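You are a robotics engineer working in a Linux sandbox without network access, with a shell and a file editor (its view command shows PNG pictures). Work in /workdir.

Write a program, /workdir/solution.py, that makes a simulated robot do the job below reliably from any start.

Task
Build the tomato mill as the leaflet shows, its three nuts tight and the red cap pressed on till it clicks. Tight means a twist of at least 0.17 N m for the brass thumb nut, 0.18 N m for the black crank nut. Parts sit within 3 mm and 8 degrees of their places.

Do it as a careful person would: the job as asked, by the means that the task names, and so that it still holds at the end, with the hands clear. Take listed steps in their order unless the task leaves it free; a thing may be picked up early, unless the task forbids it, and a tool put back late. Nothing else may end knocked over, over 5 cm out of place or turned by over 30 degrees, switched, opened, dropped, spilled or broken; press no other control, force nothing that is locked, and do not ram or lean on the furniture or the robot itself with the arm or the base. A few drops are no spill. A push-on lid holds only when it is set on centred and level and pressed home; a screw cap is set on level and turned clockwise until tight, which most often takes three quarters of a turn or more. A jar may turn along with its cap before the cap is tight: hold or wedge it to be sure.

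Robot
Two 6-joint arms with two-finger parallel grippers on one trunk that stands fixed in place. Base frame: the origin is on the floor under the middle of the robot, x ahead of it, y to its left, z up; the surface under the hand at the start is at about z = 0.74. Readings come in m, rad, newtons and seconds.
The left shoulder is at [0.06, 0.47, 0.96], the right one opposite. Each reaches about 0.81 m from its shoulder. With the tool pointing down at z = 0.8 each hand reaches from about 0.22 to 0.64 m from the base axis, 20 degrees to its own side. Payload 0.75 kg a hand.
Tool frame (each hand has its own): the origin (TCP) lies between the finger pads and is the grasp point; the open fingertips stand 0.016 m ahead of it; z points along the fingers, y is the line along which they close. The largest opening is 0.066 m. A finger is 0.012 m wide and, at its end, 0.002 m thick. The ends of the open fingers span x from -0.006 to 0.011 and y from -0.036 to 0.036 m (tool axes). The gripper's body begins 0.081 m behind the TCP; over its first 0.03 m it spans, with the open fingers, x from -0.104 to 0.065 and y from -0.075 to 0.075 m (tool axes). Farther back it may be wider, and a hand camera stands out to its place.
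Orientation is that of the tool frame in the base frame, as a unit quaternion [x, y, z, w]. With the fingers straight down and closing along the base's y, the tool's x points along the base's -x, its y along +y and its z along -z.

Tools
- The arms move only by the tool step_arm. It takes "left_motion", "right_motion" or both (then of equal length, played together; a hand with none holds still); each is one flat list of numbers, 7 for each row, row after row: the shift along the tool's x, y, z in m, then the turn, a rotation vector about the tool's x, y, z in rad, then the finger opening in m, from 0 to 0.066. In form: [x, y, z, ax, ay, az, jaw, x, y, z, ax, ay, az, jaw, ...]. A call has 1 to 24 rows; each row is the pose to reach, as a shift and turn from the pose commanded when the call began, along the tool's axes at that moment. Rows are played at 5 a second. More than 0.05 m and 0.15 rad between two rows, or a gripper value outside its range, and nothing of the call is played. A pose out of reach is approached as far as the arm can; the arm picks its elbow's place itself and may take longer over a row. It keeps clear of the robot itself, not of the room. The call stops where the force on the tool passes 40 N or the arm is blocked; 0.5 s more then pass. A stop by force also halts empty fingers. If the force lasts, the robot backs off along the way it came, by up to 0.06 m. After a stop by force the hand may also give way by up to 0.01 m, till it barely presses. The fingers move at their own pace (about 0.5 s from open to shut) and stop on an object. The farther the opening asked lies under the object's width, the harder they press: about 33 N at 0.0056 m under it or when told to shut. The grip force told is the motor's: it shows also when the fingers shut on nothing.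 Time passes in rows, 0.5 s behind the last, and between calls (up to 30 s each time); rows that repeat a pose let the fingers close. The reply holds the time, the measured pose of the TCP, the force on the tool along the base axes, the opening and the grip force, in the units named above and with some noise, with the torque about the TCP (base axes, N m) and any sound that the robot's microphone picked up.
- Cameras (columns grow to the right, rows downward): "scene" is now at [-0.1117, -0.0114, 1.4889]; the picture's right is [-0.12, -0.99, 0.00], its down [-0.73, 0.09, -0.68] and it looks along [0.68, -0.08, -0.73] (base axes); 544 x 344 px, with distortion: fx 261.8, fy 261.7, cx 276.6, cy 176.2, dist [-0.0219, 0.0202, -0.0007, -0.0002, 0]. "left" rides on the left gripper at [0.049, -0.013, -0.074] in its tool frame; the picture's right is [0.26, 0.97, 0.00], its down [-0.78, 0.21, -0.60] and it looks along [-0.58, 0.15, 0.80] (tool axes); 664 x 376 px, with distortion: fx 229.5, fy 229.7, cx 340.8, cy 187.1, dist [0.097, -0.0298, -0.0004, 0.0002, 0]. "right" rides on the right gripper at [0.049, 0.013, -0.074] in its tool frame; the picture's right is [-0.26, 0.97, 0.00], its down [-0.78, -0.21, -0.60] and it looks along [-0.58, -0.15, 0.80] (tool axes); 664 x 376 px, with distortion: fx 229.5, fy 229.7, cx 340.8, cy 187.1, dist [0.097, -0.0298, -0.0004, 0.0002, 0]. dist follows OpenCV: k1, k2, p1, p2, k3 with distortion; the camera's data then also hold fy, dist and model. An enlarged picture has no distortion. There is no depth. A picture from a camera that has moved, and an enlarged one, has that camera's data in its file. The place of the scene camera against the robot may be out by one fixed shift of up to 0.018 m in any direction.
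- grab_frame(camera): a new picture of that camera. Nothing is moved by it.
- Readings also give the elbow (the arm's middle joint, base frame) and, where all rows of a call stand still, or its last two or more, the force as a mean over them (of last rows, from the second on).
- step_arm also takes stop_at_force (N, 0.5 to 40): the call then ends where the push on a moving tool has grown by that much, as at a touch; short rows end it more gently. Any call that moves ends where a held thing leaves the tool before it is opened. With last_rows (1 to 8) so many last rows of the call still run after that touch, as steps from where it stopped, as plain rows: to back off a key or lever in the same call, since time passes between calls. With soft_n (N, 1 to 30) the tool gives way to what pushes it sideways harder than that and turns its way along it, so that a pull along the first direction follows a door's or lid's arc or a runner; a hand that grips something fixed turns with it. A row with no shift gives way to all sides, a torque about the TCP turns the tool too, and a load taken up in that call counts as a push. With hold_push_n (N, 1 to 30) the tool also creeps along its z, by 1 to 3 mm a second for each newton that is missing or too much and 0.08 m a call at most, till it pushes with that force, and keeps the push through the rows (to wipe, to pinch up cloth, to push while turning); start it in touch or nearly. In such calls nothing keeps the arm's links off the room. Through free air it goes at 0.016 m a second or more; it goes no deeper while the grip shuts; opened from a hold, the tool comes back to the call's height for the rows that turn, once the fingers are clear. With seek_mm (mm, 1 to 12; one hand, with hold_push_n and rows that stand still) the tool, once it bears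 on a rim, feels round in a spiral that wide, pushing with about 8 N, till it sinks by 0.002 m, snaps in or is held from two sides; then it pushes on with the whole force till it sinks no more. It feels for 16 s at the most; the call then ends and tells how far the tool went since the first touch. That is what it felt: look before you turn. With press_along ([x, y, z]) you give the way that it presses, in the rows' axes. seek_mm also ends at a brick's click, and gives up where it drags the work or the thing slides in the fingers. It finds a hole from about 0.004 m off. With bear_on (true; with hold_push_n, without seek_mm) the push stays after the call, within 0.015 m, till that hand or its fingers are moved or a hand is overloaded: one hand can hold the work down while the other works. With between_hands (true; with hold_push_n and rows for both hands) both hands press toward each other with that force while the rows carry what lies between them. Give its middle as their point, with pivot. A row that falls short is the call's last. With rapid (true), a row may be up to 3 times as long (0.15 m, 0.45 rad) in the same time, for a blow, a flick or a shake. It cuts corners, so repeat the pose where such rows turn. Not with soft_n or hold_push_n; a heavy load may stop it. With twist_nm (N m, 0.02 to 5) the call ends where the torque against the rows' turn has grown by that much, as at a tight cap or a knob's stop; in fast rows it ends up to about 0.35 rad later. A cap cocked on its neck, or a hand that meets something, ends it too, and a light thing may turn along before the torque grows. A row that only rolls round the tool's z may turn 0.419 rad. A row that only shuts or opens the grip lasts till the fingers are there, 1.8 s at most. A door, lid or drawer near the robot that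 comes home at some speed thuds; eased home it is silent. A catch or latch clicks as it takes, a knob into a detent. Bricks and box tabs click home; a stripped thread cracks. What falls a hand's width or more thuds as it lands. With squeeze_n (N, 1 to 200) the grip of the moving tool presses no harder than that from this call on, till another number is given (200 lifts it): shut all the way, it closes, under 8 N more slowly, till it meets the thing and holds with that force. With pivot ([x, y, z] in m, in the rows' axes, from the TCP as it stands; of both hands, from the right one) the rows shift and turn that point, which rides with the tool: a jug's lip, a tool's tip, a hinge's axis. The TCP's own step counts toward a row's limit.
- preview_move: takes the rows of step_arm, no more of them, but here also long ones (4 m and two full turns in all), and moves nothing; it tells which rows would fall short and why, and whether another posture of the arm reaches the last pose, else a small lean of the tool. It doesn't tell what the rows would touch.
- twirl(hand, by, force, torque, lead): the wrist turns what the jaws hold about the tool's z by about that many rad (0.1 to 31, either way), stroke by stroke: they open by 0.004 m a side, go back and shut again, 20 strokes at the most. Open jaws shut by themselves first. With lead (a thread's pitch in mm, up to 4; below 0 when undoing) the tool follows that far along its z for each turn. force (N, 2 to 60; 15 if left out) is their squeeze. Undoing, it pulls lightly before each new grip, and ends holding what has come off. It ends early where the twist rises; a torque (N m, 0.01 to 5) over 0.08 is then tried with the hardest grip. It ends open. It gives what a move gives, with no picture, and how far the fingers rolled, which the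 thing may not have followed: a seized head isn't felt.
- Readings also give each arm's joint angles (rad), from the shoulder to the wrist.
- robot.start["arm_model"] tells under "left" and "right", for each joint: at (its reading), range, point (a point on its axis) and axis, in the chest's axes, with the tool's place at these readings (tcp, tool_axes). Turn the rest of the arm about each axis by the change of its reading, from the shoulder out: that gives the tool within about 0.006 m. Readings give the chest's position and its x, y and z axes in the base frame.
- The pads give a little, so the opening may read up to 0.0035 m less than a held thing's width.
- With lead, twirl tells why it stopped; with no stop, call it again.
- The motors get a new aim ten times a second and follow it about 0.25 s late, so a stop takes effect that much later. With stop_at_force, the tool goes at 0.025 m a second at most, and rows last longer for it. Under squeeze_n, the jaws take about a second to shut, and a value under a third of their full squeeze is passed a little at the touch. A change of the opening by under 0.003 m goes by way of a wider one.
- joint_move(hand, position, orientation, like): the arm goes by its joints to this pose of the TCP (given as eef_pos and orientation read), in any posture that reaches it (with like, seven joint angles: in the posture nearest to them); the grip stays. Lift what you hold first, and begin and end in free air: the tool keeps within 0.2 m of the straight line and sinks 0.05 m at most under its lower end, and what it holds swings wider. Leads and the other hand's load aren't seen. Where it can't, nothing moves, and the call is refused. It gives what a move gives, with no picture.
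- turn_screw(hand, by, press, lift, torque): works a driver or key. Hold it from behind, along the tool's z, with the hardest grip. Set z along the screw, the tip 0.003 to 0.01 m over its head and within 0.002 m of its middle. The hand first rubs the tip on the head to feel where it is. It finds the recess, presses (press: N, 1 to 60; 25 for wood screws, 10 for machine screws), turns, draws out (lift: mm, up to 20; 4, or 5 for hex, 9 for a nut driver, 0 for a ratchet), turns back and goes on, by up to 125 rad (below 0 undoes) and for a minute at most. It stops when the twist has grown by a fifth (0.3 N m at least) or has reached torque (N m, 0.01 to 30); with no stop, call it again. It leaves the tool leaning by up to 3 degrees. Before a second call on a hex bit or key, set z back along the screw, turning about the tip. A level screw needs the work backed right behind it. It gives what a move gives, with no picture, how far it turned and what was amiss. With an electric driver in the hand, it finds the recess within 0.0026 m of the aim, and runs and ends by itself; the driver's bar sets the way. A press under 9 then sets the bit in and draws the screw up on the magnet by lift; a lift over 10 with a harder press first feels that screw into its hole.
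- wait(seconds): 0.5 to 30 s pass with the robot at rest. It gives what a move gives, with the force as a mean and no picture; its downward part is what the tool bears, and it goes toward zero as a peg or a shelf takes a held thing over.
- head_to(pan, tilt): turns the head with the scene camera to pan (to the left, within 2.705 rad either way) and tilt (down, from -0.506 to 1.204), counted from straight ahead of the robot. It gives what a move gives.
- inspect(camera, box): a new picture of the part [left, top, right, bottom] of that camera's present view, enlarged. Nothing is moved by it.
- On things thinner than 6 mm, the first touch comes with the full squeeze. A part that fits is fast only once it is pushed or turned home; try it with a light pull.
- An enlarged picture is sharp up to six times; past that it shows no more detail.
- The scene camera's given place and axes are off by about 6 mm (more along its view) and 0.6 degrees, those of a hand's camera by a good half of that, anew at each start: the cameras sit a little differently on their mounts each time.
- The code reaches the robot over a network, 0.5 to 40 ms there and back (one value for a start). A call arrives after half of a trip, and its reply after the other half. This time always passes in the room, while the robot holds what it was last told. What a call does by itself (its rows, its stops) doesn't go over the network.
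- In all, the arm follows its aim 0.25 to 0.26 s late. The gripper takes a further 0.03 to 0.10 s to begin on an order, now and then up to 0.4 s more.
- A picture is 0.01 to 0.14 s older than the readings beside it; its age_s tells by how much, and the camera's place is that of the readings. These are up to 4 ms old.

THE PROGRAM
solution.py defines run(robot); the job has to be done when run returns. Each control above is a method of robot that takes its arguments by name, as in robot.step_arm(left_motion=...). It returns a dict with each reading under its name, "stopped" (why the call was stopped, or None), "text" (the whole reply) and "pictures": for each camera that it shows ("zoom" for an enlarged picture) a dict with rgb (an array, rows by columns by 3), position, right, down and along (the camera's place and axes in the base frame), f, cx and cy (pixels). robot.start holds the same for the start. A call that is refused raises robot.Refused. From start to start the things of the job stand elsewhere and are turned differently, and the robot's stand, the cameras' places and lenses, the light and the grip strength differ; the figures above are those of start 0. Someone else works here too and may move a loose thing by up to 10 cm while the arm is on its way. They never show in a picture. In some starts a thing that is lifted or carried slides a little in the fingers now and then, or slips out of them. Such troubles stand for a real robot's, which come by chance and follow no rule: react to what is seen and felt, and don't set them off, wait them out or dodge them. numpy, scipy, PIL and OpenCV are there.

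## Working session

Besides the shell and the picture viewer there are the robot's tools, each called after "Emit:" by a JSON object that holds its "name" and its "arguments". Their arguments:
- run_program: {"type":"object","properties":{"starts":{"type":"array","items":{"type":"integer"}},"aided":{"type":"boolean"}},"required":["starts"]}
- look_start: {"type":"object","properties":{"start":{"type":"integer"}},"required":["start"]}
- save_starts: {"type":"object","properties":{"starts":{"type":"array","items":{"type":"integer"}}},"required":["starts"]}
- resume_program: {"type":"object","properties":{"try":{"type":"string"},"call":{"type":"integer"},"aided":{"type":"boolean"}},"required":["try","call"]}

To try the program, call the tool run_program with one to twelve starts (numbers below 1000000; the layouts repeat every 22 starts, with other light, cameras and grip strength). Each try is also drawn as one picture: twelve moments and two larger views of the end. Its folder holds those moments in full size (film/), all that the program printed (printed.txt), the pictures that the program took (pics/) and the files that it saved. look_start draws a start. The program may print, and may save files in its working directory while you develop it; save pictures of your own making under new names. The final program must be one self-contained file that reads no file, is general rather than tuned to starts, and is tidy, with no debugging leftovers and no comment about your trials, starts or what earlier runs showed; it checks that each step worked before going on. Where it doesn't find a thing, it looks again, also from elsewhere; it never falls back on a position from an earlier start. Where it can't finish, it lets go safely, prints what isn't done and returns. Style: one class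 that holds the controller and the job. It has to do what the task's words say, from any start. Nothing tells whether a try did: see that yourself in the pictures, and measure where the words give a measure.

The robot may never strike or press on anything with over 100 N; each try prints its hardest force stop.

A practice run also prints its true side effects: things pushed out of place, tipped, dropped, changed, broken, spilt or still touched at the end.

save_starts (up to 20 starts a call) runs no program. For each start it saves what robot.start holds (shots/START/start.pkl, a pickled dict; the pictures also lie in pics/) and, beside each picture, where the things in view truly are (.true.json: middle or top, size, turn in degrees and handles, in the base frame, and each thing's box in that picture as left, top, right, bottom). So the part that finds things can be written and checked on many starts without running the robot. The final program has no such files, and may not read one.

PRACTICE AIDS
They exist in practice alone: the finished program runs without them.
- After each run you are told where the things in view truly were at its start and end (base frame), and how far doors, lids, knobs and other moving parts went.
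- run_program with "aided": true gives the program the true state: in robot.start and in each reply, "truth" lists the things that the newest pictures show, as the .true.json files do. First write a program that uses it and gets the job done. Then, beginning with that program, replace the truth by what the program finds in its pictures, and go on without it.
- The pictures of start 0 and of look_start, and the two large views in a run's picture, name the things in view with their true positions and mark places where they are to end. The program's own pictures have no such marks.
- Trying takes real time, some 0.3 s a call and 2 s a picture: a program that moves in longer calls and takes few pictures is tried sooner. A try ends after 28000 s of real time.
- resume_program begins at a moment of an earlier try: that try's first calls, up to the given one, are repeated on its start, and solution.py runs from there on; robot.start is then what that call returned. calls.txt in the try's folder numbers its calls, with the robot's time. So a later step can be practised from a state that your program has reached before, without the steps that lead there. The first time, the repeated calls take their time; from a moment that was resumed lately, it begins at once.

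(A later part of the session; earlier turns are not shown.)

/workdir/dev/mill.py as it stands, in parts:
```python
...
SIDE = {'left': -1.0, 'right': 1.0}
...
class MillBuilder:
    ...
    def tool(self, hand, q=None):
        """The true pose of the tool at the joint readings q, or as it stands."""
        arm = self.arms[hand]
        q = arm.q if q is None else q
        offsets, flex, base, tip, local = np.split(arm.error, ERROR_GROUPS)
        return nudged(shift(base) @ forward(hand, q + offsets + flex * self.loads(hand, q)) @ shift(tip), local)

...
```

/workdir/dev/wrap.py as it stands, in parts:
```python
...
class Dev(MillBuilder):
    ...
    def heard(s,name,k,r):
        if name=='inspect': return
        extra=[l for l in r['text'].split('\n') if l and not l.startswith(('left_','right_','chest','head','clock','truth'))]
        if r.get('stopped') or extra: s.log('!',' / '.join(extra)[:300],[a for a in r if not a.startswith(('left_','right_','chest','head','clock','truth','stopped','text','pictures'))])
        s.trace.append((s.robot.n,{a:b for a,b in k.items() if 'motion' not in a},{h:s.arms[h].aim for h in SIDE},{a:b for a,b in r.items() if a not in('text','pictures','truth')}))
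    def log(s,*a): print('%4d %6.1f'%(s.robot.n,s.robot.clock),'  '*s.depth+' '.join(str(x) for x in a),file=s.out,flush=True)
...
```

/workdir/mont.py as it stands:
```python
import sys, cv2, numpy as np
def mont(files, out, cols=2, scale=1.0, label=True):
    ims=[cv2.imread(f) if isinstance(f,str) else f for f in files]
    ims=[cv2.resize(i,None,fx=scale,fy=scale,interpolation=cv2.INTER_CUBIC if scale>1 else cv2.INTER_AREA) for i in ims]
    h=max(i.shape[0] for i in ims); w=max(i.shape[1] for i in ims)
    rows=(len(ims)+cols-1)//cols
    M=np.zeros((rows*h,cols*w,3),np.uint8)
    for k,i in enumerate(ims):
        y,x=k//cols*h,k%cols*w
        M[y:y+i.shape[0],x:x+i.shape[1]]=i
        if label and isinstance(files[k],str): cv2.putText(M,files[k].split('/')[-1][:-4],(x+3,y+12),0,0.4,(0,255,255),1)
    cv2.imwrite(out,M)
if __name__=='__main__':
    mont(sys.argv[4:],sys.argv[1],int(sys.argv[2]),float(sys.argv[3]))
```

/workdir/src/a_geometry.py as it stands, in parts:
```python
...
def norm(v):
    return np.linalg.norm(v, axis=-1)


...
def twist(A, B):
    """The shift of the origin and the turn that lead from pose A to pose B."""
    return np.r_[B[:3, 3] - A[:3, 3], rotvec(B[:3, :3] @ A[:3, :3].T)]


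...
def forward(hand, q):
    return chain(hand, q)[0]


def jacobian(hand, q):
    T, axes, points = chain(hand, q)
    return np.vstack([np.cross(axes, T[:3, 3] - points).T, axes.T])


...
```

Emit:
{"name": "run_program", "arguments": {"starts": [0,1,3,6,12,18]}}

```text
start 0: the program ran to its end; ended at 1285 s after 945 calls; force stops 0; side effects: none; picture: runs/022_start0/film.png
truly, at the start (base frame, m): tomato mill stand middle [0.459, -0.091, 0.819], turned -96.0 degrees; sauce bowl middle [0.392, 0.136, 0.766], turned -88.0 degrees; mill hopper middle [0.367, -0.386, 0.773], turned -83.0 degrees; sieve disc middle [0.417, 0.336, 0.75], turned 123.0 degrees; mill rotor middle [0.618, 0.056, 0.786], turned -159.0 degrees; mill bridge middle [0.332, -0.085, 0.745], turned -96.0 degrees; mill crank middle [0.628, -0.112, 0.767], turned -90.0 degrees; wooden grip middle [0.267, -0.139, 0.758], turned -94.0 degrees; brass thumb nut middle [0.287, 0.172, 0.746], turned 144.0 degrees; brass thumb nut middle [0.612, -0.241, 0.746], turned -87.0 degrees; black crank nut middle [0.619, -0.397, 0.747], turned 97.0 degrees; red grip cap middle [0.532, -0.341, 0.747], turned 61.0 degrees
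truly, at the end (base frame, m): tomato mill stand middle [0.353, -0.052, 0.819], turned -75.0 degrees; sauce bowl middle [0.353, -0.05, 0.78], turned -136.0 degrees; mill hopper middle [0.354, -0.051, 0.845], turned 105.0 degrees; sieve disc middle [0.355, -0.051, 0.825], turned 169.0 degrees; mill rotor middle [0.355, -0.051, 0.865], turned -170.0 degrees; mill bridge middle [0.354, -0.052, 0.883], turned -75.0 degrees; mill crank middle [0.345, -0.024, 0.918], turned 110.0 degrees; wooden grip middle [0.267, -0.139, 0.758], turned -94.0 degrees; brass thumb nut middle [0.329, 0.039, 0.894], turned -130.0 degrees; brass thumb nut middle [0.377, -0.143, 0.894], turned -51.0 degrees; black crank nut middle [0.355, -0.051, 0.907], turned -158.0 degrees; red grip cap middle [0.532, -0.341, 0.747], turned 61.0 degrees
Trouble: the right arm was stopped: stopped in row 2 (right hand): the arm was blocked (hand on something outside); the commanded pose is now the measured one
Trouble: the black nut is not where it was
Trouble: the black nut is nowhere to be seen
Trouble: the black nut is not where it was
Trouble: the black nut is nowhere to be seen
Trouble('the black nut is nowhere to be seen')

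start 1: the program ran to its end; ended at 993 s after 891 calls; force stops 0; side effects: none; picture: runs/022_start1/film.png
truly, at the start (base frame, m): tomato mill stand middle [0.461, -0.147, 0.819], turned -75.0 degrees; sauce bowl middle [0.4, 0.127, 0.766], turned 108.0 degrees; mill hopper middle [0.357, -0.406, 0.773], turned 8.0 degrees; sieve disc middle [0.478, 0.294, 0.75], turned 44.0 degrees; mill rotor middle [0.55, 0.116, 0.786], turned -97.0 degrees; mill bridge middle [0.306, -0.146, 0.745], turned -85.0 degrees; mill crank middle [0.561, -0.345, 0.767], turned 82.0 degrees; wooden grip middle [0.645, 0.017, 0.758], turned -61.0 degrees; brass thumb nut middle [0.654, 0.227, 0.746], turned 144.0 degrees; brass thumb nut middle [0.627, -0.136, 0.746], turned -52.0 degrees; black crank nut middle [0.639, -0.513, 0.747], turned 94.0 degrees; red grip cap middle [0.627, -0.463, 0.747], turned -169.0 degrees
truly, at the end (base frame, m): tomato mill stand middle [0.459, -0.139, 0.819], turned -75.0 degrees; sauce bowl middle [0.4, 0.127, 0.766], turned 108.0 degrees; mill hopper middle [0.357, -0.406, 0.773], turned 8.0 degrees; sieve disc middle [0.478, 0.294, 0.75], turned 44.0 degrees; mill rotor middle [0.55, 0.116, 0.786], turned -97.0 degrees; mill bridge middle [0.496, -0.598, 0.745], turned 160.0 degrees; mill crank middle [0.561, -0.345, 0.767], turned 82.0 degrees; wooden grip middle [0.645, 0.017, 0.758], turned -61.0 degrees; brass thumb nut middle [0.572, 0.245, 0.746], turned 105.0 degrees; brass thumb nut middle [0.348, -0.203, 0.746], turned -142.0 degrees; black crank nut middle [0.639, -0.513, 0.747], turned 94.0 degrees; red grip cap middle [0.627, -0.463, 0.747], turned -169.0 degrees; tomato mill leaflet middle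 [0.811, -0.005, 0.873], turned -90.0 degrees
Trouble: the stand does not come within reach
Trouble: the stand does not come within reach
Trouble: the stand does not come within reach
Trouble: the stand does not come within reach
Trouble: the stand does not come within reach
Trouble('the stand does not come within reach')

start 3: the program ran to its end; ended at 894 s after 709 calls; force stops 0; side effects: none; picture: runs/022_start3/film.png
truly, at the start (base frame, m): tomato mill stand middle [0.446, -0.003, 0.819], turned -95.0 degrees; sauce bowl middle [0.334, 0.289, 0.766], turned -167.0 degrees; mill hopper middle [0.354, -0.349, 0.773], turned -99.0 degrees; sieve disc middle [0.594, 0.339, 0.75], turned -62.0 degrees; mill rotor middle [0.592, 0.202, 0.786], turned -168.0 degrees; mill bridge middle [0.308, -0.04, 0.745], turned -101.0 degrees; mill crank middle [0.582, -0.213, 0.767], turned -90.0 degrees; wooden grip middle [0.585, 0.075, 0.758], turned -79.0 degrees; brass thumb nut middle [0.423, 0.462, 0.746], turned -4.0 degrees; brass thumb nut middle [0.392, -0.167, 0.746], turned 11.0 degrees; black crank nut middle [0.559, -0.001, 0.747], turned -34.0 degrees; red grip cap middle [0.526, -0.309, 0.747], turned 80.0 degrees
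truly, at the end (base frame, m): tomato mill stand middle [0.357, -0.025, 0.819], turned -47.0 degrees; sauce bowl middle [0.358, -0.026, 0.78], turned 152.0 degrees; mill hopper middle [0.357, -0.023, 0.845], turned 133.0 degrees; sieve disc middle [0.358, -0.024, 0.825], turned -108.0 degrees; mill rotor middle [0.357, -0.024, 0.865], turned -136.0 degrees; mill bridge middle [0.357, -0.025, 0.883], turned -47.0 degrees; mill crank middle [0.582, -0.213, 0.767], turned -90.0 degrees; wooden grip middle [0.585, 0.075, 0.758], turned -79.0 degrees; brass thumb nut middle [0.293, 0.044, 0.894], turned 51.0 degrees; brass thumb nut middle [0.447, -0.201, 0.746], turned 20.0 degrees; black crank nut middle [0.522, -0.149, 0.747], turned -4.0 degrees; red grip cap middle [0.526, -0.309, 0.747], turned 80.0 degrees
Trouble: the bowl does not sit in its place
Trouble: the first brass nut does not sit in its place
Trouble: the left arm was stopped: stopped in row 7 (left hand): the held thing left the tool; the commanded pose is now the measured one
Trouble: the first brass nut is nowhere to be seen
Trouble: the first brass nut is nowhere to be seen
Trouble: the first brass nut is nowhere to be seen
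Trouble('the first brass nut is nowhere to be seen')

start 6: the program ran to its end; ended at 1170 s after 863 calls; force stops 0; side effects: none; picture: runs/022_start6/film.png
truly, at the start (base frame, m): tomato mill stand middle [0.531, -0.205, 0.819], turned -10.0 degrees; sauce bowl middle [0.389, 0.027, 0.766], turned -121.0 degrees; mill hopper middle [0.309, -0.441, 0.773], turned 120.0 degrees; sieve disc middle [0.562, 0.267, 0.75], turned 164.0 degrees; mill rotor middle [0.558, 0.055, 0.786], turned -119.0 degrees; mill bridge middle [0.253, -0.093, 0.745], turned -99.0 degrees; mill crank middle [0.608, -0.461, 0.767], turned -50.0 degrees; wooden grip middle [0.354, -0.134, 0.758], turned 93.0 degrees; brass thumb nut middle [0.346, 0.187, 0.746], turned 58.0 degrees; brass thumb nut middle [0.343, -0.259, 0.746], turned 44.0 degrees; black crank nut middle [0.526, -0.593, 0.747], turned -32.0 degrees; red grip cap middle [0.541, -0.032, 0.747], turned -177.0 degrees
truly, at the end (base frame, m): tomato mill stand middle [0.394, -0.105, 0.819], turned -36.0 degrees; sauce bowl middle [0.395, -0.105, 0.78], turned -118.0 degrees; mill hopper middle [0.394, -0.106, 0.845], turned -36.0 degrees; sieve disc middle [0.395, -0.106, 0.825], turned 109.0 degrees; mill rotor middle [0.395, -0.106, 0.865], turned -125.0 degrees; mill bridge middle [0.395, -0.105, 0.883], turned -36.0 degrees; mill crank middle [0.608, -0.461, 0.767], turned -50.0 degrees; wooden grip middle [0.296, -0.176, 0.758], turned 94.0 degrees; brass thumb nut middle [0.318, -0.05, 0.894], turned -165.0 degrees; brass thumb nut middle [0.47, -0.16, 0.894], turned 172.0 degrees; black crank nut middle [0.526, -0.593, 0.747], turned -32.0 degrees; red grip cap middle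 [0.544, -0.198, 0.747], turned -136.0 degrees; tomato mill leaflet middle [0.787, -0.148, 0.873], turned -91.0 degrees
Trouble: the second brass nut does not sit in its place
Trouble: the right arm was stopped: stopped in row 8 (right hand): the held thing left the tool; the commanded pose is now the measured one
Trouble: the second brass nut is not where it was
Trouble: the second brass nut is not where it was
Trouble: the second brass nut is not where it was
Astray('the second brass nut is not where it was')

start 12: the program ran to its end; ended at 1781 s after 1298 calls; force stops 0; side effects: none; picture: runs/022_start12/film.png
truly, at the start (base frame, m): tomato mill stand middle [0.418, -0.058, 0.819], turned -84.0 degrees; sauce bowl middle [0.281, 0.147, 0.766], turned 175.0 degrees; mill hopper middle [0.38, -0.505, 0.773], turned -14.0 degrees; sieve disc middle [0.369, 0.3, 0.75], turned 88.0 degrees; mill rotor middle [0.488, 0.248, 0.786], turned -171.0 degrees; mill bridge middle [0.239, -0.054, 0.745], turned -97.0 degrees; mill crank middle [0.478, -0.263, 0.767], turned -170.0 degrees; wooden grip middle [0.579, -0.21, 0.758], turned 156.0 degrees; brass thumb nut middle [0.275, 0.309, 0.746], turned 119.0 degrees; brass thumb nut middle [0.538, -0.092, 0.746], turned 76.0 degrees; black crank nut middle [0.301, -0.145, 0.747], turned -113.0 degrees; red grip cap middle [0.491, -0.321, 0.747], turned -158.0 degrees
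truly, at the end (base frame, m): tomato mill stand middle [0.36, -0.035, 0.819], turned -82.0 degrees; sauce bowl middle [0.361, -0.034, 0.78], turned 123.0 degrees; mill hopper middle [0.36, -0.035, 0.845], turned 98.0 degrees; sieve disc middle [0.36, -0.036, 0.825], turned 163.0 degrees; mill rotor middle [0.36, -0.035, 0.865], turned 163.0 degrees; mill bridge middle [0.36, -0.035, 0.883], turned 98.0 degrees; mill crank middle [0.365, -0.004, 0.917], turned 82.0 degrees; wooden grip middle [0.37, 0.025, 0.916], turned -173.0 degrees; brass thumb nut middle [0.347, 0.058, 0.894], turned -126.0 degrees; brass thumb nut middle [0.373, -0.128, 0.894], turned -136.0 degrees; black crank nut middle [0.361, -0.033, 0.907], turned -121.0 degrees; red grip cap middle [0.346, -0.019, 0.824], turned 133.0 degrees
Trouble: the bridge is not where it was
Trouble: the black nut did not stay where it was put
Trouble: the grip does not go into its place
Trouble: the grip does not go into its place
Trouble: the cap does not sit in its place
Trouble: the cap is not where it was
Trouble: there is no way to bring the cap to the mill
Trouble: there is no way to bring the cap to the mill
Trouble: there is no way to bring the cap to the mill
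Trouble('there is no way to bring the cap to the mill')

start 18: the program ran to its end; ended at 1601 s after 1185 calls; force stops 0; side effects: mill grip is still touched; picture: runs/022_start18/film.png
truly, at the start (base frame, m): tomato mill stand middle [0.398, 0.05, 0.819], turned -90.0 degrees; sauce bowl middle [0.282, 0.274, 0.766], turned -172.0 degrees; mill hopper middle [0.328, -0.292, 0.773], turned 112.0 degrees; sieve disc middle [0.301, 0.473, 0.75], turned -121.0 degrees; mill rotor middle [0.463, 0.291, 0.786], turned -88.0 degrees; mill bridge middle [0.26, 0.035, 0.745], turned -100.0 degrees; mill crank middle [0.572, -0.313, 0.767], turned -70.0 degrees; wooden grip middle [0.499, 0.045, 0.758], turned 159.0 degrees; brass thumb nut middle [0.549, 0.252, 0.746], turned 0.0 degrees; brass thumb nut middle [0.492, -0.337, 0.746], turned -158.0 degrees; black crank nut middle [0.532, -0.034, 0.747], turned -3.0 degrees; red grip cap middle [0.513, -0.149, 0.747], turned 146.0 degrees; tomato mill leaflet middle [0.713, -0.067, 0.873], turned -92.0 degrees
truly, at the end (base frame, m): tomato mill stand middle [0.373, -0.029, 0.819], turned -97.0 degrees; sauce bowl middle [0.374, -0.029, 0.78], turned -63.0 degrees; mill hopper middle [0.373, -0.03, 0.845], turned -97.0 degrees; sieve disc middle [0.373, -0.032, 0.825], turned -91.0 degrees; mill rotor middle [0.374, -0.03, 0.865], turned -119.0 degrees; mill bridge middle [0.373, -0.03, 0.883], turned -97.0 degrees; mill crank middle [0.384, -0.001, 0.917], turned 70.0 degrees; wooden grip middle [0.385, 0.033, 0.983], turned 176.0 degrees; brass thumb nut middle [0.384, 0.064, 0.894], turned -12.0 degrees; brass thumb nut middle [0.361, -0.123, 0.894], turned -11.0 degrees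; black crank nut middle [0.374, -0.029, 0.907], turned -143.0 degrees; red grip cap middle [0.513, -0.149, 0.747], turned 146.0 degrees; tomato mill leaflet middle [0.713, -0.067, 0.873], turned -92.0 degrees
Trouble: the right arm was stopped: stopped in row 8 (right hand): the held thing left the tool; the commanded pose is now the measured one
Trouble: the black nut is not where it was
Trouble: the grip does not go into its place
Trouble: the left arm cannot reach [0.5  0.04 0.81]
Trouble: the left arm cannot reach [0.5  0.04 0.81]
Trouble: the left arm cannot reach [0.5  0.04 0.81]
Trouble: the left arm cannot reach [0.5  0.04 0.81]
Trouble('the left arm cannot reach [0.5  0.04 0.81]')
```

```bash
cd /workdir; for s in 0 1 3 6 12 18; do tail -1 runs/022_start$s/log.txt; done; ./lg 022_start1 | grep -v "see \|settle" | sed -n '/drag_stand/,$p' | head -24 | cut -c1-200;  ./lg 022_start0 | grep "push\|drag"| cut -c1-200; ./lg 022_start6 | grep "push\|drag"| cut -c1-200
```

```text
 945 1284.3 END cpu 121
 891  992.8 END cpu 88
 709  893.5 END cpu 93
 863 1169.5 END cpu 133
1298 1780.7 END cpu 208
1185 1601.1 END cpu 155
130  drag_stand [364.7 -44.5 739.9]
131  ! right joints allow a turn about the tool's z of: [0.698, -5.236] ["right joints allow a turn about the tool's z of"]
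132  ! right joints allow a turn about the tool's z of: [1.047, -5.061] ["right joints allow a turn about the tool's z of"]
135  ! right joints allow a turn about the tool's z of: [0.873, -5.061] ["right joints allow a turn about the tool's z of"]
137  ! right joints allow a turn about the tool's z of: [0.873, -5.061] ["right joints allow a turn about the tool's z of"]
138  ! right joints allow a turn about the tool's z of: [0.873, -5.061] ["right joints allow a turn about the tool's z of"]
139  ! right joints allow a turn about the tool's z of: [0.873, -5.061] ["right joints allow a turn about the tool's z of"]
140  ! right joints allow a turn about the tool's z of: [0.873, -5.061] ["right joints allow a turn about the tool's z of"]
141  ! right joints allow a turn about the tool's z of: [0.873, -5.061] ["right joints allow a turn about the tool's z of"]
142  ! right joints allow a turn about the tool's z of: [0.873, -5.061] / stops so far: 1 / stopped in row 11 (right hand): the arm was blocked; the commanded pose is now the measured one ["right join
142  push 28 short [-81.3 57.7 -0. ] F [-1.2 -0.2 0.3] w 14.7
143  ! right joints allow a turn about the tool's z of: [0.873, -5.061] / stops so far: 1 ["right joints allow a turn about the tool's z of", 'stops so far']
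144  ! right joints allow a turn about the tool's z of: [0.873, -5.061] / stops so far: 1 ["right joints allow a turn about the tool's z of", 'stops so far']
145  ! right joints allow a turn about the tool's z of: [1.047, -5.061] / stops so far: 1 ["right joints allow a turn about the tool's z of", 'stops so far']
146  drag_stand [364.7 -44.5 739.9]
147  ! right joints allow a turn about the tool's z of: [1.047, -5.061] / stops so far: 1 ["right joints allow a turn about the tool's z of", 'stops so far']
148  ! right joints allow a turn about the tool's z of: [1.047, -5.061] / stops so far: 1 ["right joints allow a turn about the tool's z of", 'stops so far']
151  ! right joints allow a turn about the tool's z of: [0.873, -5.061] / stops so far: 1 ["right joints allow a turn about the tool's z of", 'stops so far']
153  ! right joints allow a turn about the tool's z of: [0.873, -5.061] / stops so far: 1 ["right joints allow a turn about the tool's z of", 'stops so far']
154  ! right joints allow a turn about the tool's z of: [0.873, -5.061] / stops so far: 1 ["right joints allow a turn about the tool's z of", 'stops so far']
155  ! right joints allow a turn about the tool's z of: [0.873, -5.061] / stops so far: 1 ["right joints allow a turn about the tool's z of", 'stops so far']
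156  ! right joints allow a turn about the tool's z of: [0.873, -5.061] / stops so far: 1 ["right joints allow a turn about the tool's z of", 'stops so far']
157  ! right joints allow a turn about the tool's z of: [0.873, -5.061] / stops so far: 1 ["right joints allow a turn about the tool's z of", 'stops so far']
158  ! right joints allow a turn about the tool's z of: [0.873, -5.061] / stops so far: 2 / stopped in row 10 (right hand): the arm was blocked; the commanded pose is now the measured one ["right join
121  drag_stand [356.6 -49.2 739.8]
141  push 28 short [-24.3 13.9 -0.6] F [12.6 -2.1 -3.4] w 14.6
143  push 42 short [-13.8 7.4 -0.9] F [11.7 -7.7 -0.9] w 14.8
145  push 48 short [-10. 3.1 -0.9] F [ 0.8 5.2 -0.8] w 14.6
149  drag_stand [356.6 -49.2 739.8]
163  push 48 short [ 0.8 -0.3 -0.8] F [ 6.9 -3. -5.9] w 14.6
195  drag_stand [356.6 -49.2 739.8]
209  push 48 short [ 5.7 3.5 -0.4] F [ 8. -2.9 -4.5] w 14.8
122  drag_stand [357.9 -47.2 739.9]
133  push 28 short [-13.2 15.6 3.3] F [13.8 -8.2 0. ] w 8.3
135  push 38 short [-6.5 10.4 3.7] F [ 6.5 -13.2 2.5] w 6.7
137  push 44 short [-2.2 7.3 4.1] F [13.3 -8.8 0. ] w 5.7
141  drag_stand [357.9 -47.2 739.9]
152  push 48 short [-5.2 -2. -2.3] F [ 9.4 -13.3 -4.8] w 14.9
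156  drag_stand [357.9 -47.2 739.9]
169  push 47 short [-58. 60.3 0.1] F [-1.6 1.9 -0.4] w 14.7
173  drag_stand [357.9 -47.2 739.9]
185  push 47 short [-50.2 57.6 0.2] F [-4.4 1.4 0.9] w 14.7
189  drag_stand [357.9 -47.2 739.9]
200  push 47 short [-42.1 52.3 0.1] F [-4. 0.7 0.3] w 14.7
```

```bash
cd /workdir; sed -i "s/('left_','right_','chest','head','clock','truth')/('left','right','chest','head','clock','truth','stops so')/; s/('left_','right_','chest','head','clock','truth','stopped','text','pictures')/('left','right','chest','head','clock','truth','stop','text','pictures')/" dev/wrap.py; cat > lg <<'E'
#!/bin/bash
# lg RUN [from] [to]
cat /workdir/runs/$1/log.txt | sed -E 's/(left|right) joints allow a turn about the tool.s z of: \[[^]]*\]( \/ )?//g; s/stops so far: [0-9]+( \/ )?//; s/ \["(left|right) joints allow.*//; s/ \[.stops so far.\]//' | grep -v '! *$' | awk -v a=${2:-0} -v b=${3:-99999} '$1>=a && $1<=b {$2=""; print}' | cut -c1-${W:-900}
E
cat > dev/d3.py <<'E'
from data import *
def load(run):
    T=pickle.load(open(f'/workdir/runs/{run}/trace.pkl','rb')); out=[]
    for i,(n,k,aims,r) in enumerate(T[:-1]):
        out.append(dict(n=n,k=k,r=r,aim=T[i+1][2],before=aims))
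    return out
if __name__=='__main__':
  for run,h,ns in [('022_start0','right',[141,143,145]),('022_start0','right',[163,209]),('022_start6','right',[133,135,137,152])]:
    for e in load(run):
        if e['n'] in ns:
            r=e['r']
            for h in SIDE:
                if norm(np.array(r[h+'_contact_force']))>5:
                    q=np.delete(np.array(r[h+'_joint angles']),2); W=np.r_[r[h+'_contact_force'],r[h+'_ft_torque']]; tau=jacobian(h,q).T@W; lag=e['aim'][h]-q
                    print(run,e['n'],h,'q',q.round(2),'lag',(lag*1000).round(),'tau',tau.round(2),'W',W,'tcp lag',(twist(forward(h,q),forward(h,e['aim'][h]))[:3]*1000).round())
E
python dev/d3.py; ./lg 022_start1 130 165 | grep -v "see \|settle"
```

```text
022_start0 141 right q [ 1.19  0.9   1.34 -1.28  0.93  1.92] lag [113. -33.  14. -13. -23.  20.] tau [-6.76  1.44  0.14 -0.49  0.83  0.05] W [12.6  -2.1  -3.4   0.06 -0.13  0.  ] tcp lag [-57.  43.  15.]
022_start0 143 right q [ 1.22  0.89  1.34 -1.29  0.92  1.92] lag [123. -30.   7.  -9. -32.  13.] tau [-8.31  0.98  1.18 -0.2   1.96  0.01] W [11.7  -7.7  -0.9   0.02 -0.01  0.01] tcp lag [-63.  47.  14.]
022_start0 145 right q [ 1.22  0.9   1.34 -1.3   0.92  1.93] lag [ 0.  0. -1. -0. -0. -0.] tau [ 1.3  -0.14 -1.09 -0.26 -0.84 -0.08] W [ 0.8   5.2  -0.8  -0.16  0.11 -0.08] tcp lag [-0.  0.  0.]
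022_start0 163 right q [ 1.16  0.85  1.48 -0.96  1.44  2.32] lag [ 67. -24.  -9.  -9.   2.   0.] tau [-3.28  2.46  0.9  -0.1  -0.54  0.08] W [ 6.9  -3.   -5.9   0.03 -0.03 -0.09] tcp lag [-19.  27.  13.]
022_start0 209 left q [ 1.38  0.96  1.26 -1.07  1.39  2.26] lag [ 64. -28.  21.   8. -12.   2.] tau [-2.85  1.24 -0.56 -0.73 -0.95  0.3 ] W [ 8.   -2.9  -4.5  -0.24 -0.32  0.02] tcp lag [-30. -15.   7.]
022_start6 133 right q [ 0.49  0.91  1.33  0.83  1.44 -2.27] lag [ 93. -18.  26.  29.   4.  -6.] tau [-7.33 -1.5  -2.65 -1.17 -1.74 -0.06] W [13.8  -8.2   0.   -0.03 -0.12  0.03] tcp lag [-37.  31.   7.]
022_start6 135 right q [ 0.5   0.91  1.33  0.83  1.44 -2.27] lag [ 95.   2.  12.  29.   7. -13.] tau [-6.62 -1.08 -0.31 -1.7  -0.06  0.05] W [  6.5  -13.2    2.5   -0.01  -0.1   -0.15] tcp lag [-38.  31.   1.]
022_start6 137 right q [ 0.52  0.91  1.33  0.82  1.44 -2.27] lag [ 95.  -5.  16.  30.  12. -11.] tau [-7.41 -1.21 -2.21 -1.26 -1.49  0.03] W [13.3  -8.8   0.   -0.02  0.01 -0.02] tcp lag [-40.  30.   4.]
022_start6 152 right q [ 1.28  0.95  1.24 -0.91  1.47  2.28] lag [103. -17. -16.  15.  -9.   3.] tau [-7.65  3.91  3.84  0.03  1.47 -0.  ] W [  9.4  -13.3   -4.8   -0.04   0.04  -0.08] tcp lag [-44.  35.   8.]
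130  -> True
130  move_aside grip [364.7 -44.5 739.9]
130  -> False
130  move_aside grip [364.7 -44.5 739.9]
130  -> False
130  move_aside grip [364.7 -44.5 739.9]
130  -> False
130  drag_stand [364.7 -44.5 739.9]
142  ! stopped in row 11 (right hand): the arm was blocked; the commanded pose is now the measured one
142  push 28 short [-81.3 57.7 -0. ] F [-1.2 -0.2 0.3] w 14.7
146  drag_stand [364.7 -44.5 739.9]
158  ! stopped in row 10 (right hand): the arm was blocked; the commanded pose is now the measured one
158  push 28 short [-81.4 57.8 -0. ] F [-1.8 1.9 0.4] w 14.7
162  drag_stand [364.7 -44.5 739.9]
```

```bash
cd /workdir; ls; ls runs | tail -12; wc -l src/*.py; cat build.sh; cat solution.py; cat lg
```

```text
__pycache__
build.sh
dev
lg
mont.py
pics
runs
shots
solution.py
src
start0
v
019_start18
020_start18
021_start0
021_start18
021_start3
021_start5
022_start0
022_start1
022_start12
022_start18
022_start3
022_start6
   196 src/a_geometry.py
   175 src/b_shapes.py
   154 src/c_vision.py
   126 src/d_grasps.py
    98 src/e_tables.py
   107 src/f_find.py
   175 src/g_class.py
   157 src/h_look.py
   276 src/i_plan.py
   148 src/j_move.py
   241 src/k_hands.py
   160 src/m_job.py
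  2013 total
#!/bin/bash
cd /workdir; cat src/[a-y]_*.py > dev/mill.py; python -c "import sys; sys.path.insert(0,'dev'); import mill"
import sys; sys.path.insert(0,'/workdir/dev')
from wrap import *
def run(robot):
    m=begin(robot)
    try: m.build()
    except Exception as e: m.log(traceback.format_exc()); print(repr(e))
    m.finish()
#!/bin/bash
# lg RUN [from] [to]
cat /workdir/runs/$1/log.txt | sed -E 's/(left|right) joints allow a turn about the tool.s z of: \[[^]]*\]( \/ )?//g; s/stops so far: [0-9]+( \/ )?//; s/ \["(left|right) joints allow.*//; s/ \[.stops so far.\]//' | grep -v '! *$' | awk -v a=${2:-0} -v b=${3:-99999} '$1>=a && $1<=b {$2=""; print}' | cut -c1-${W:-900}
```

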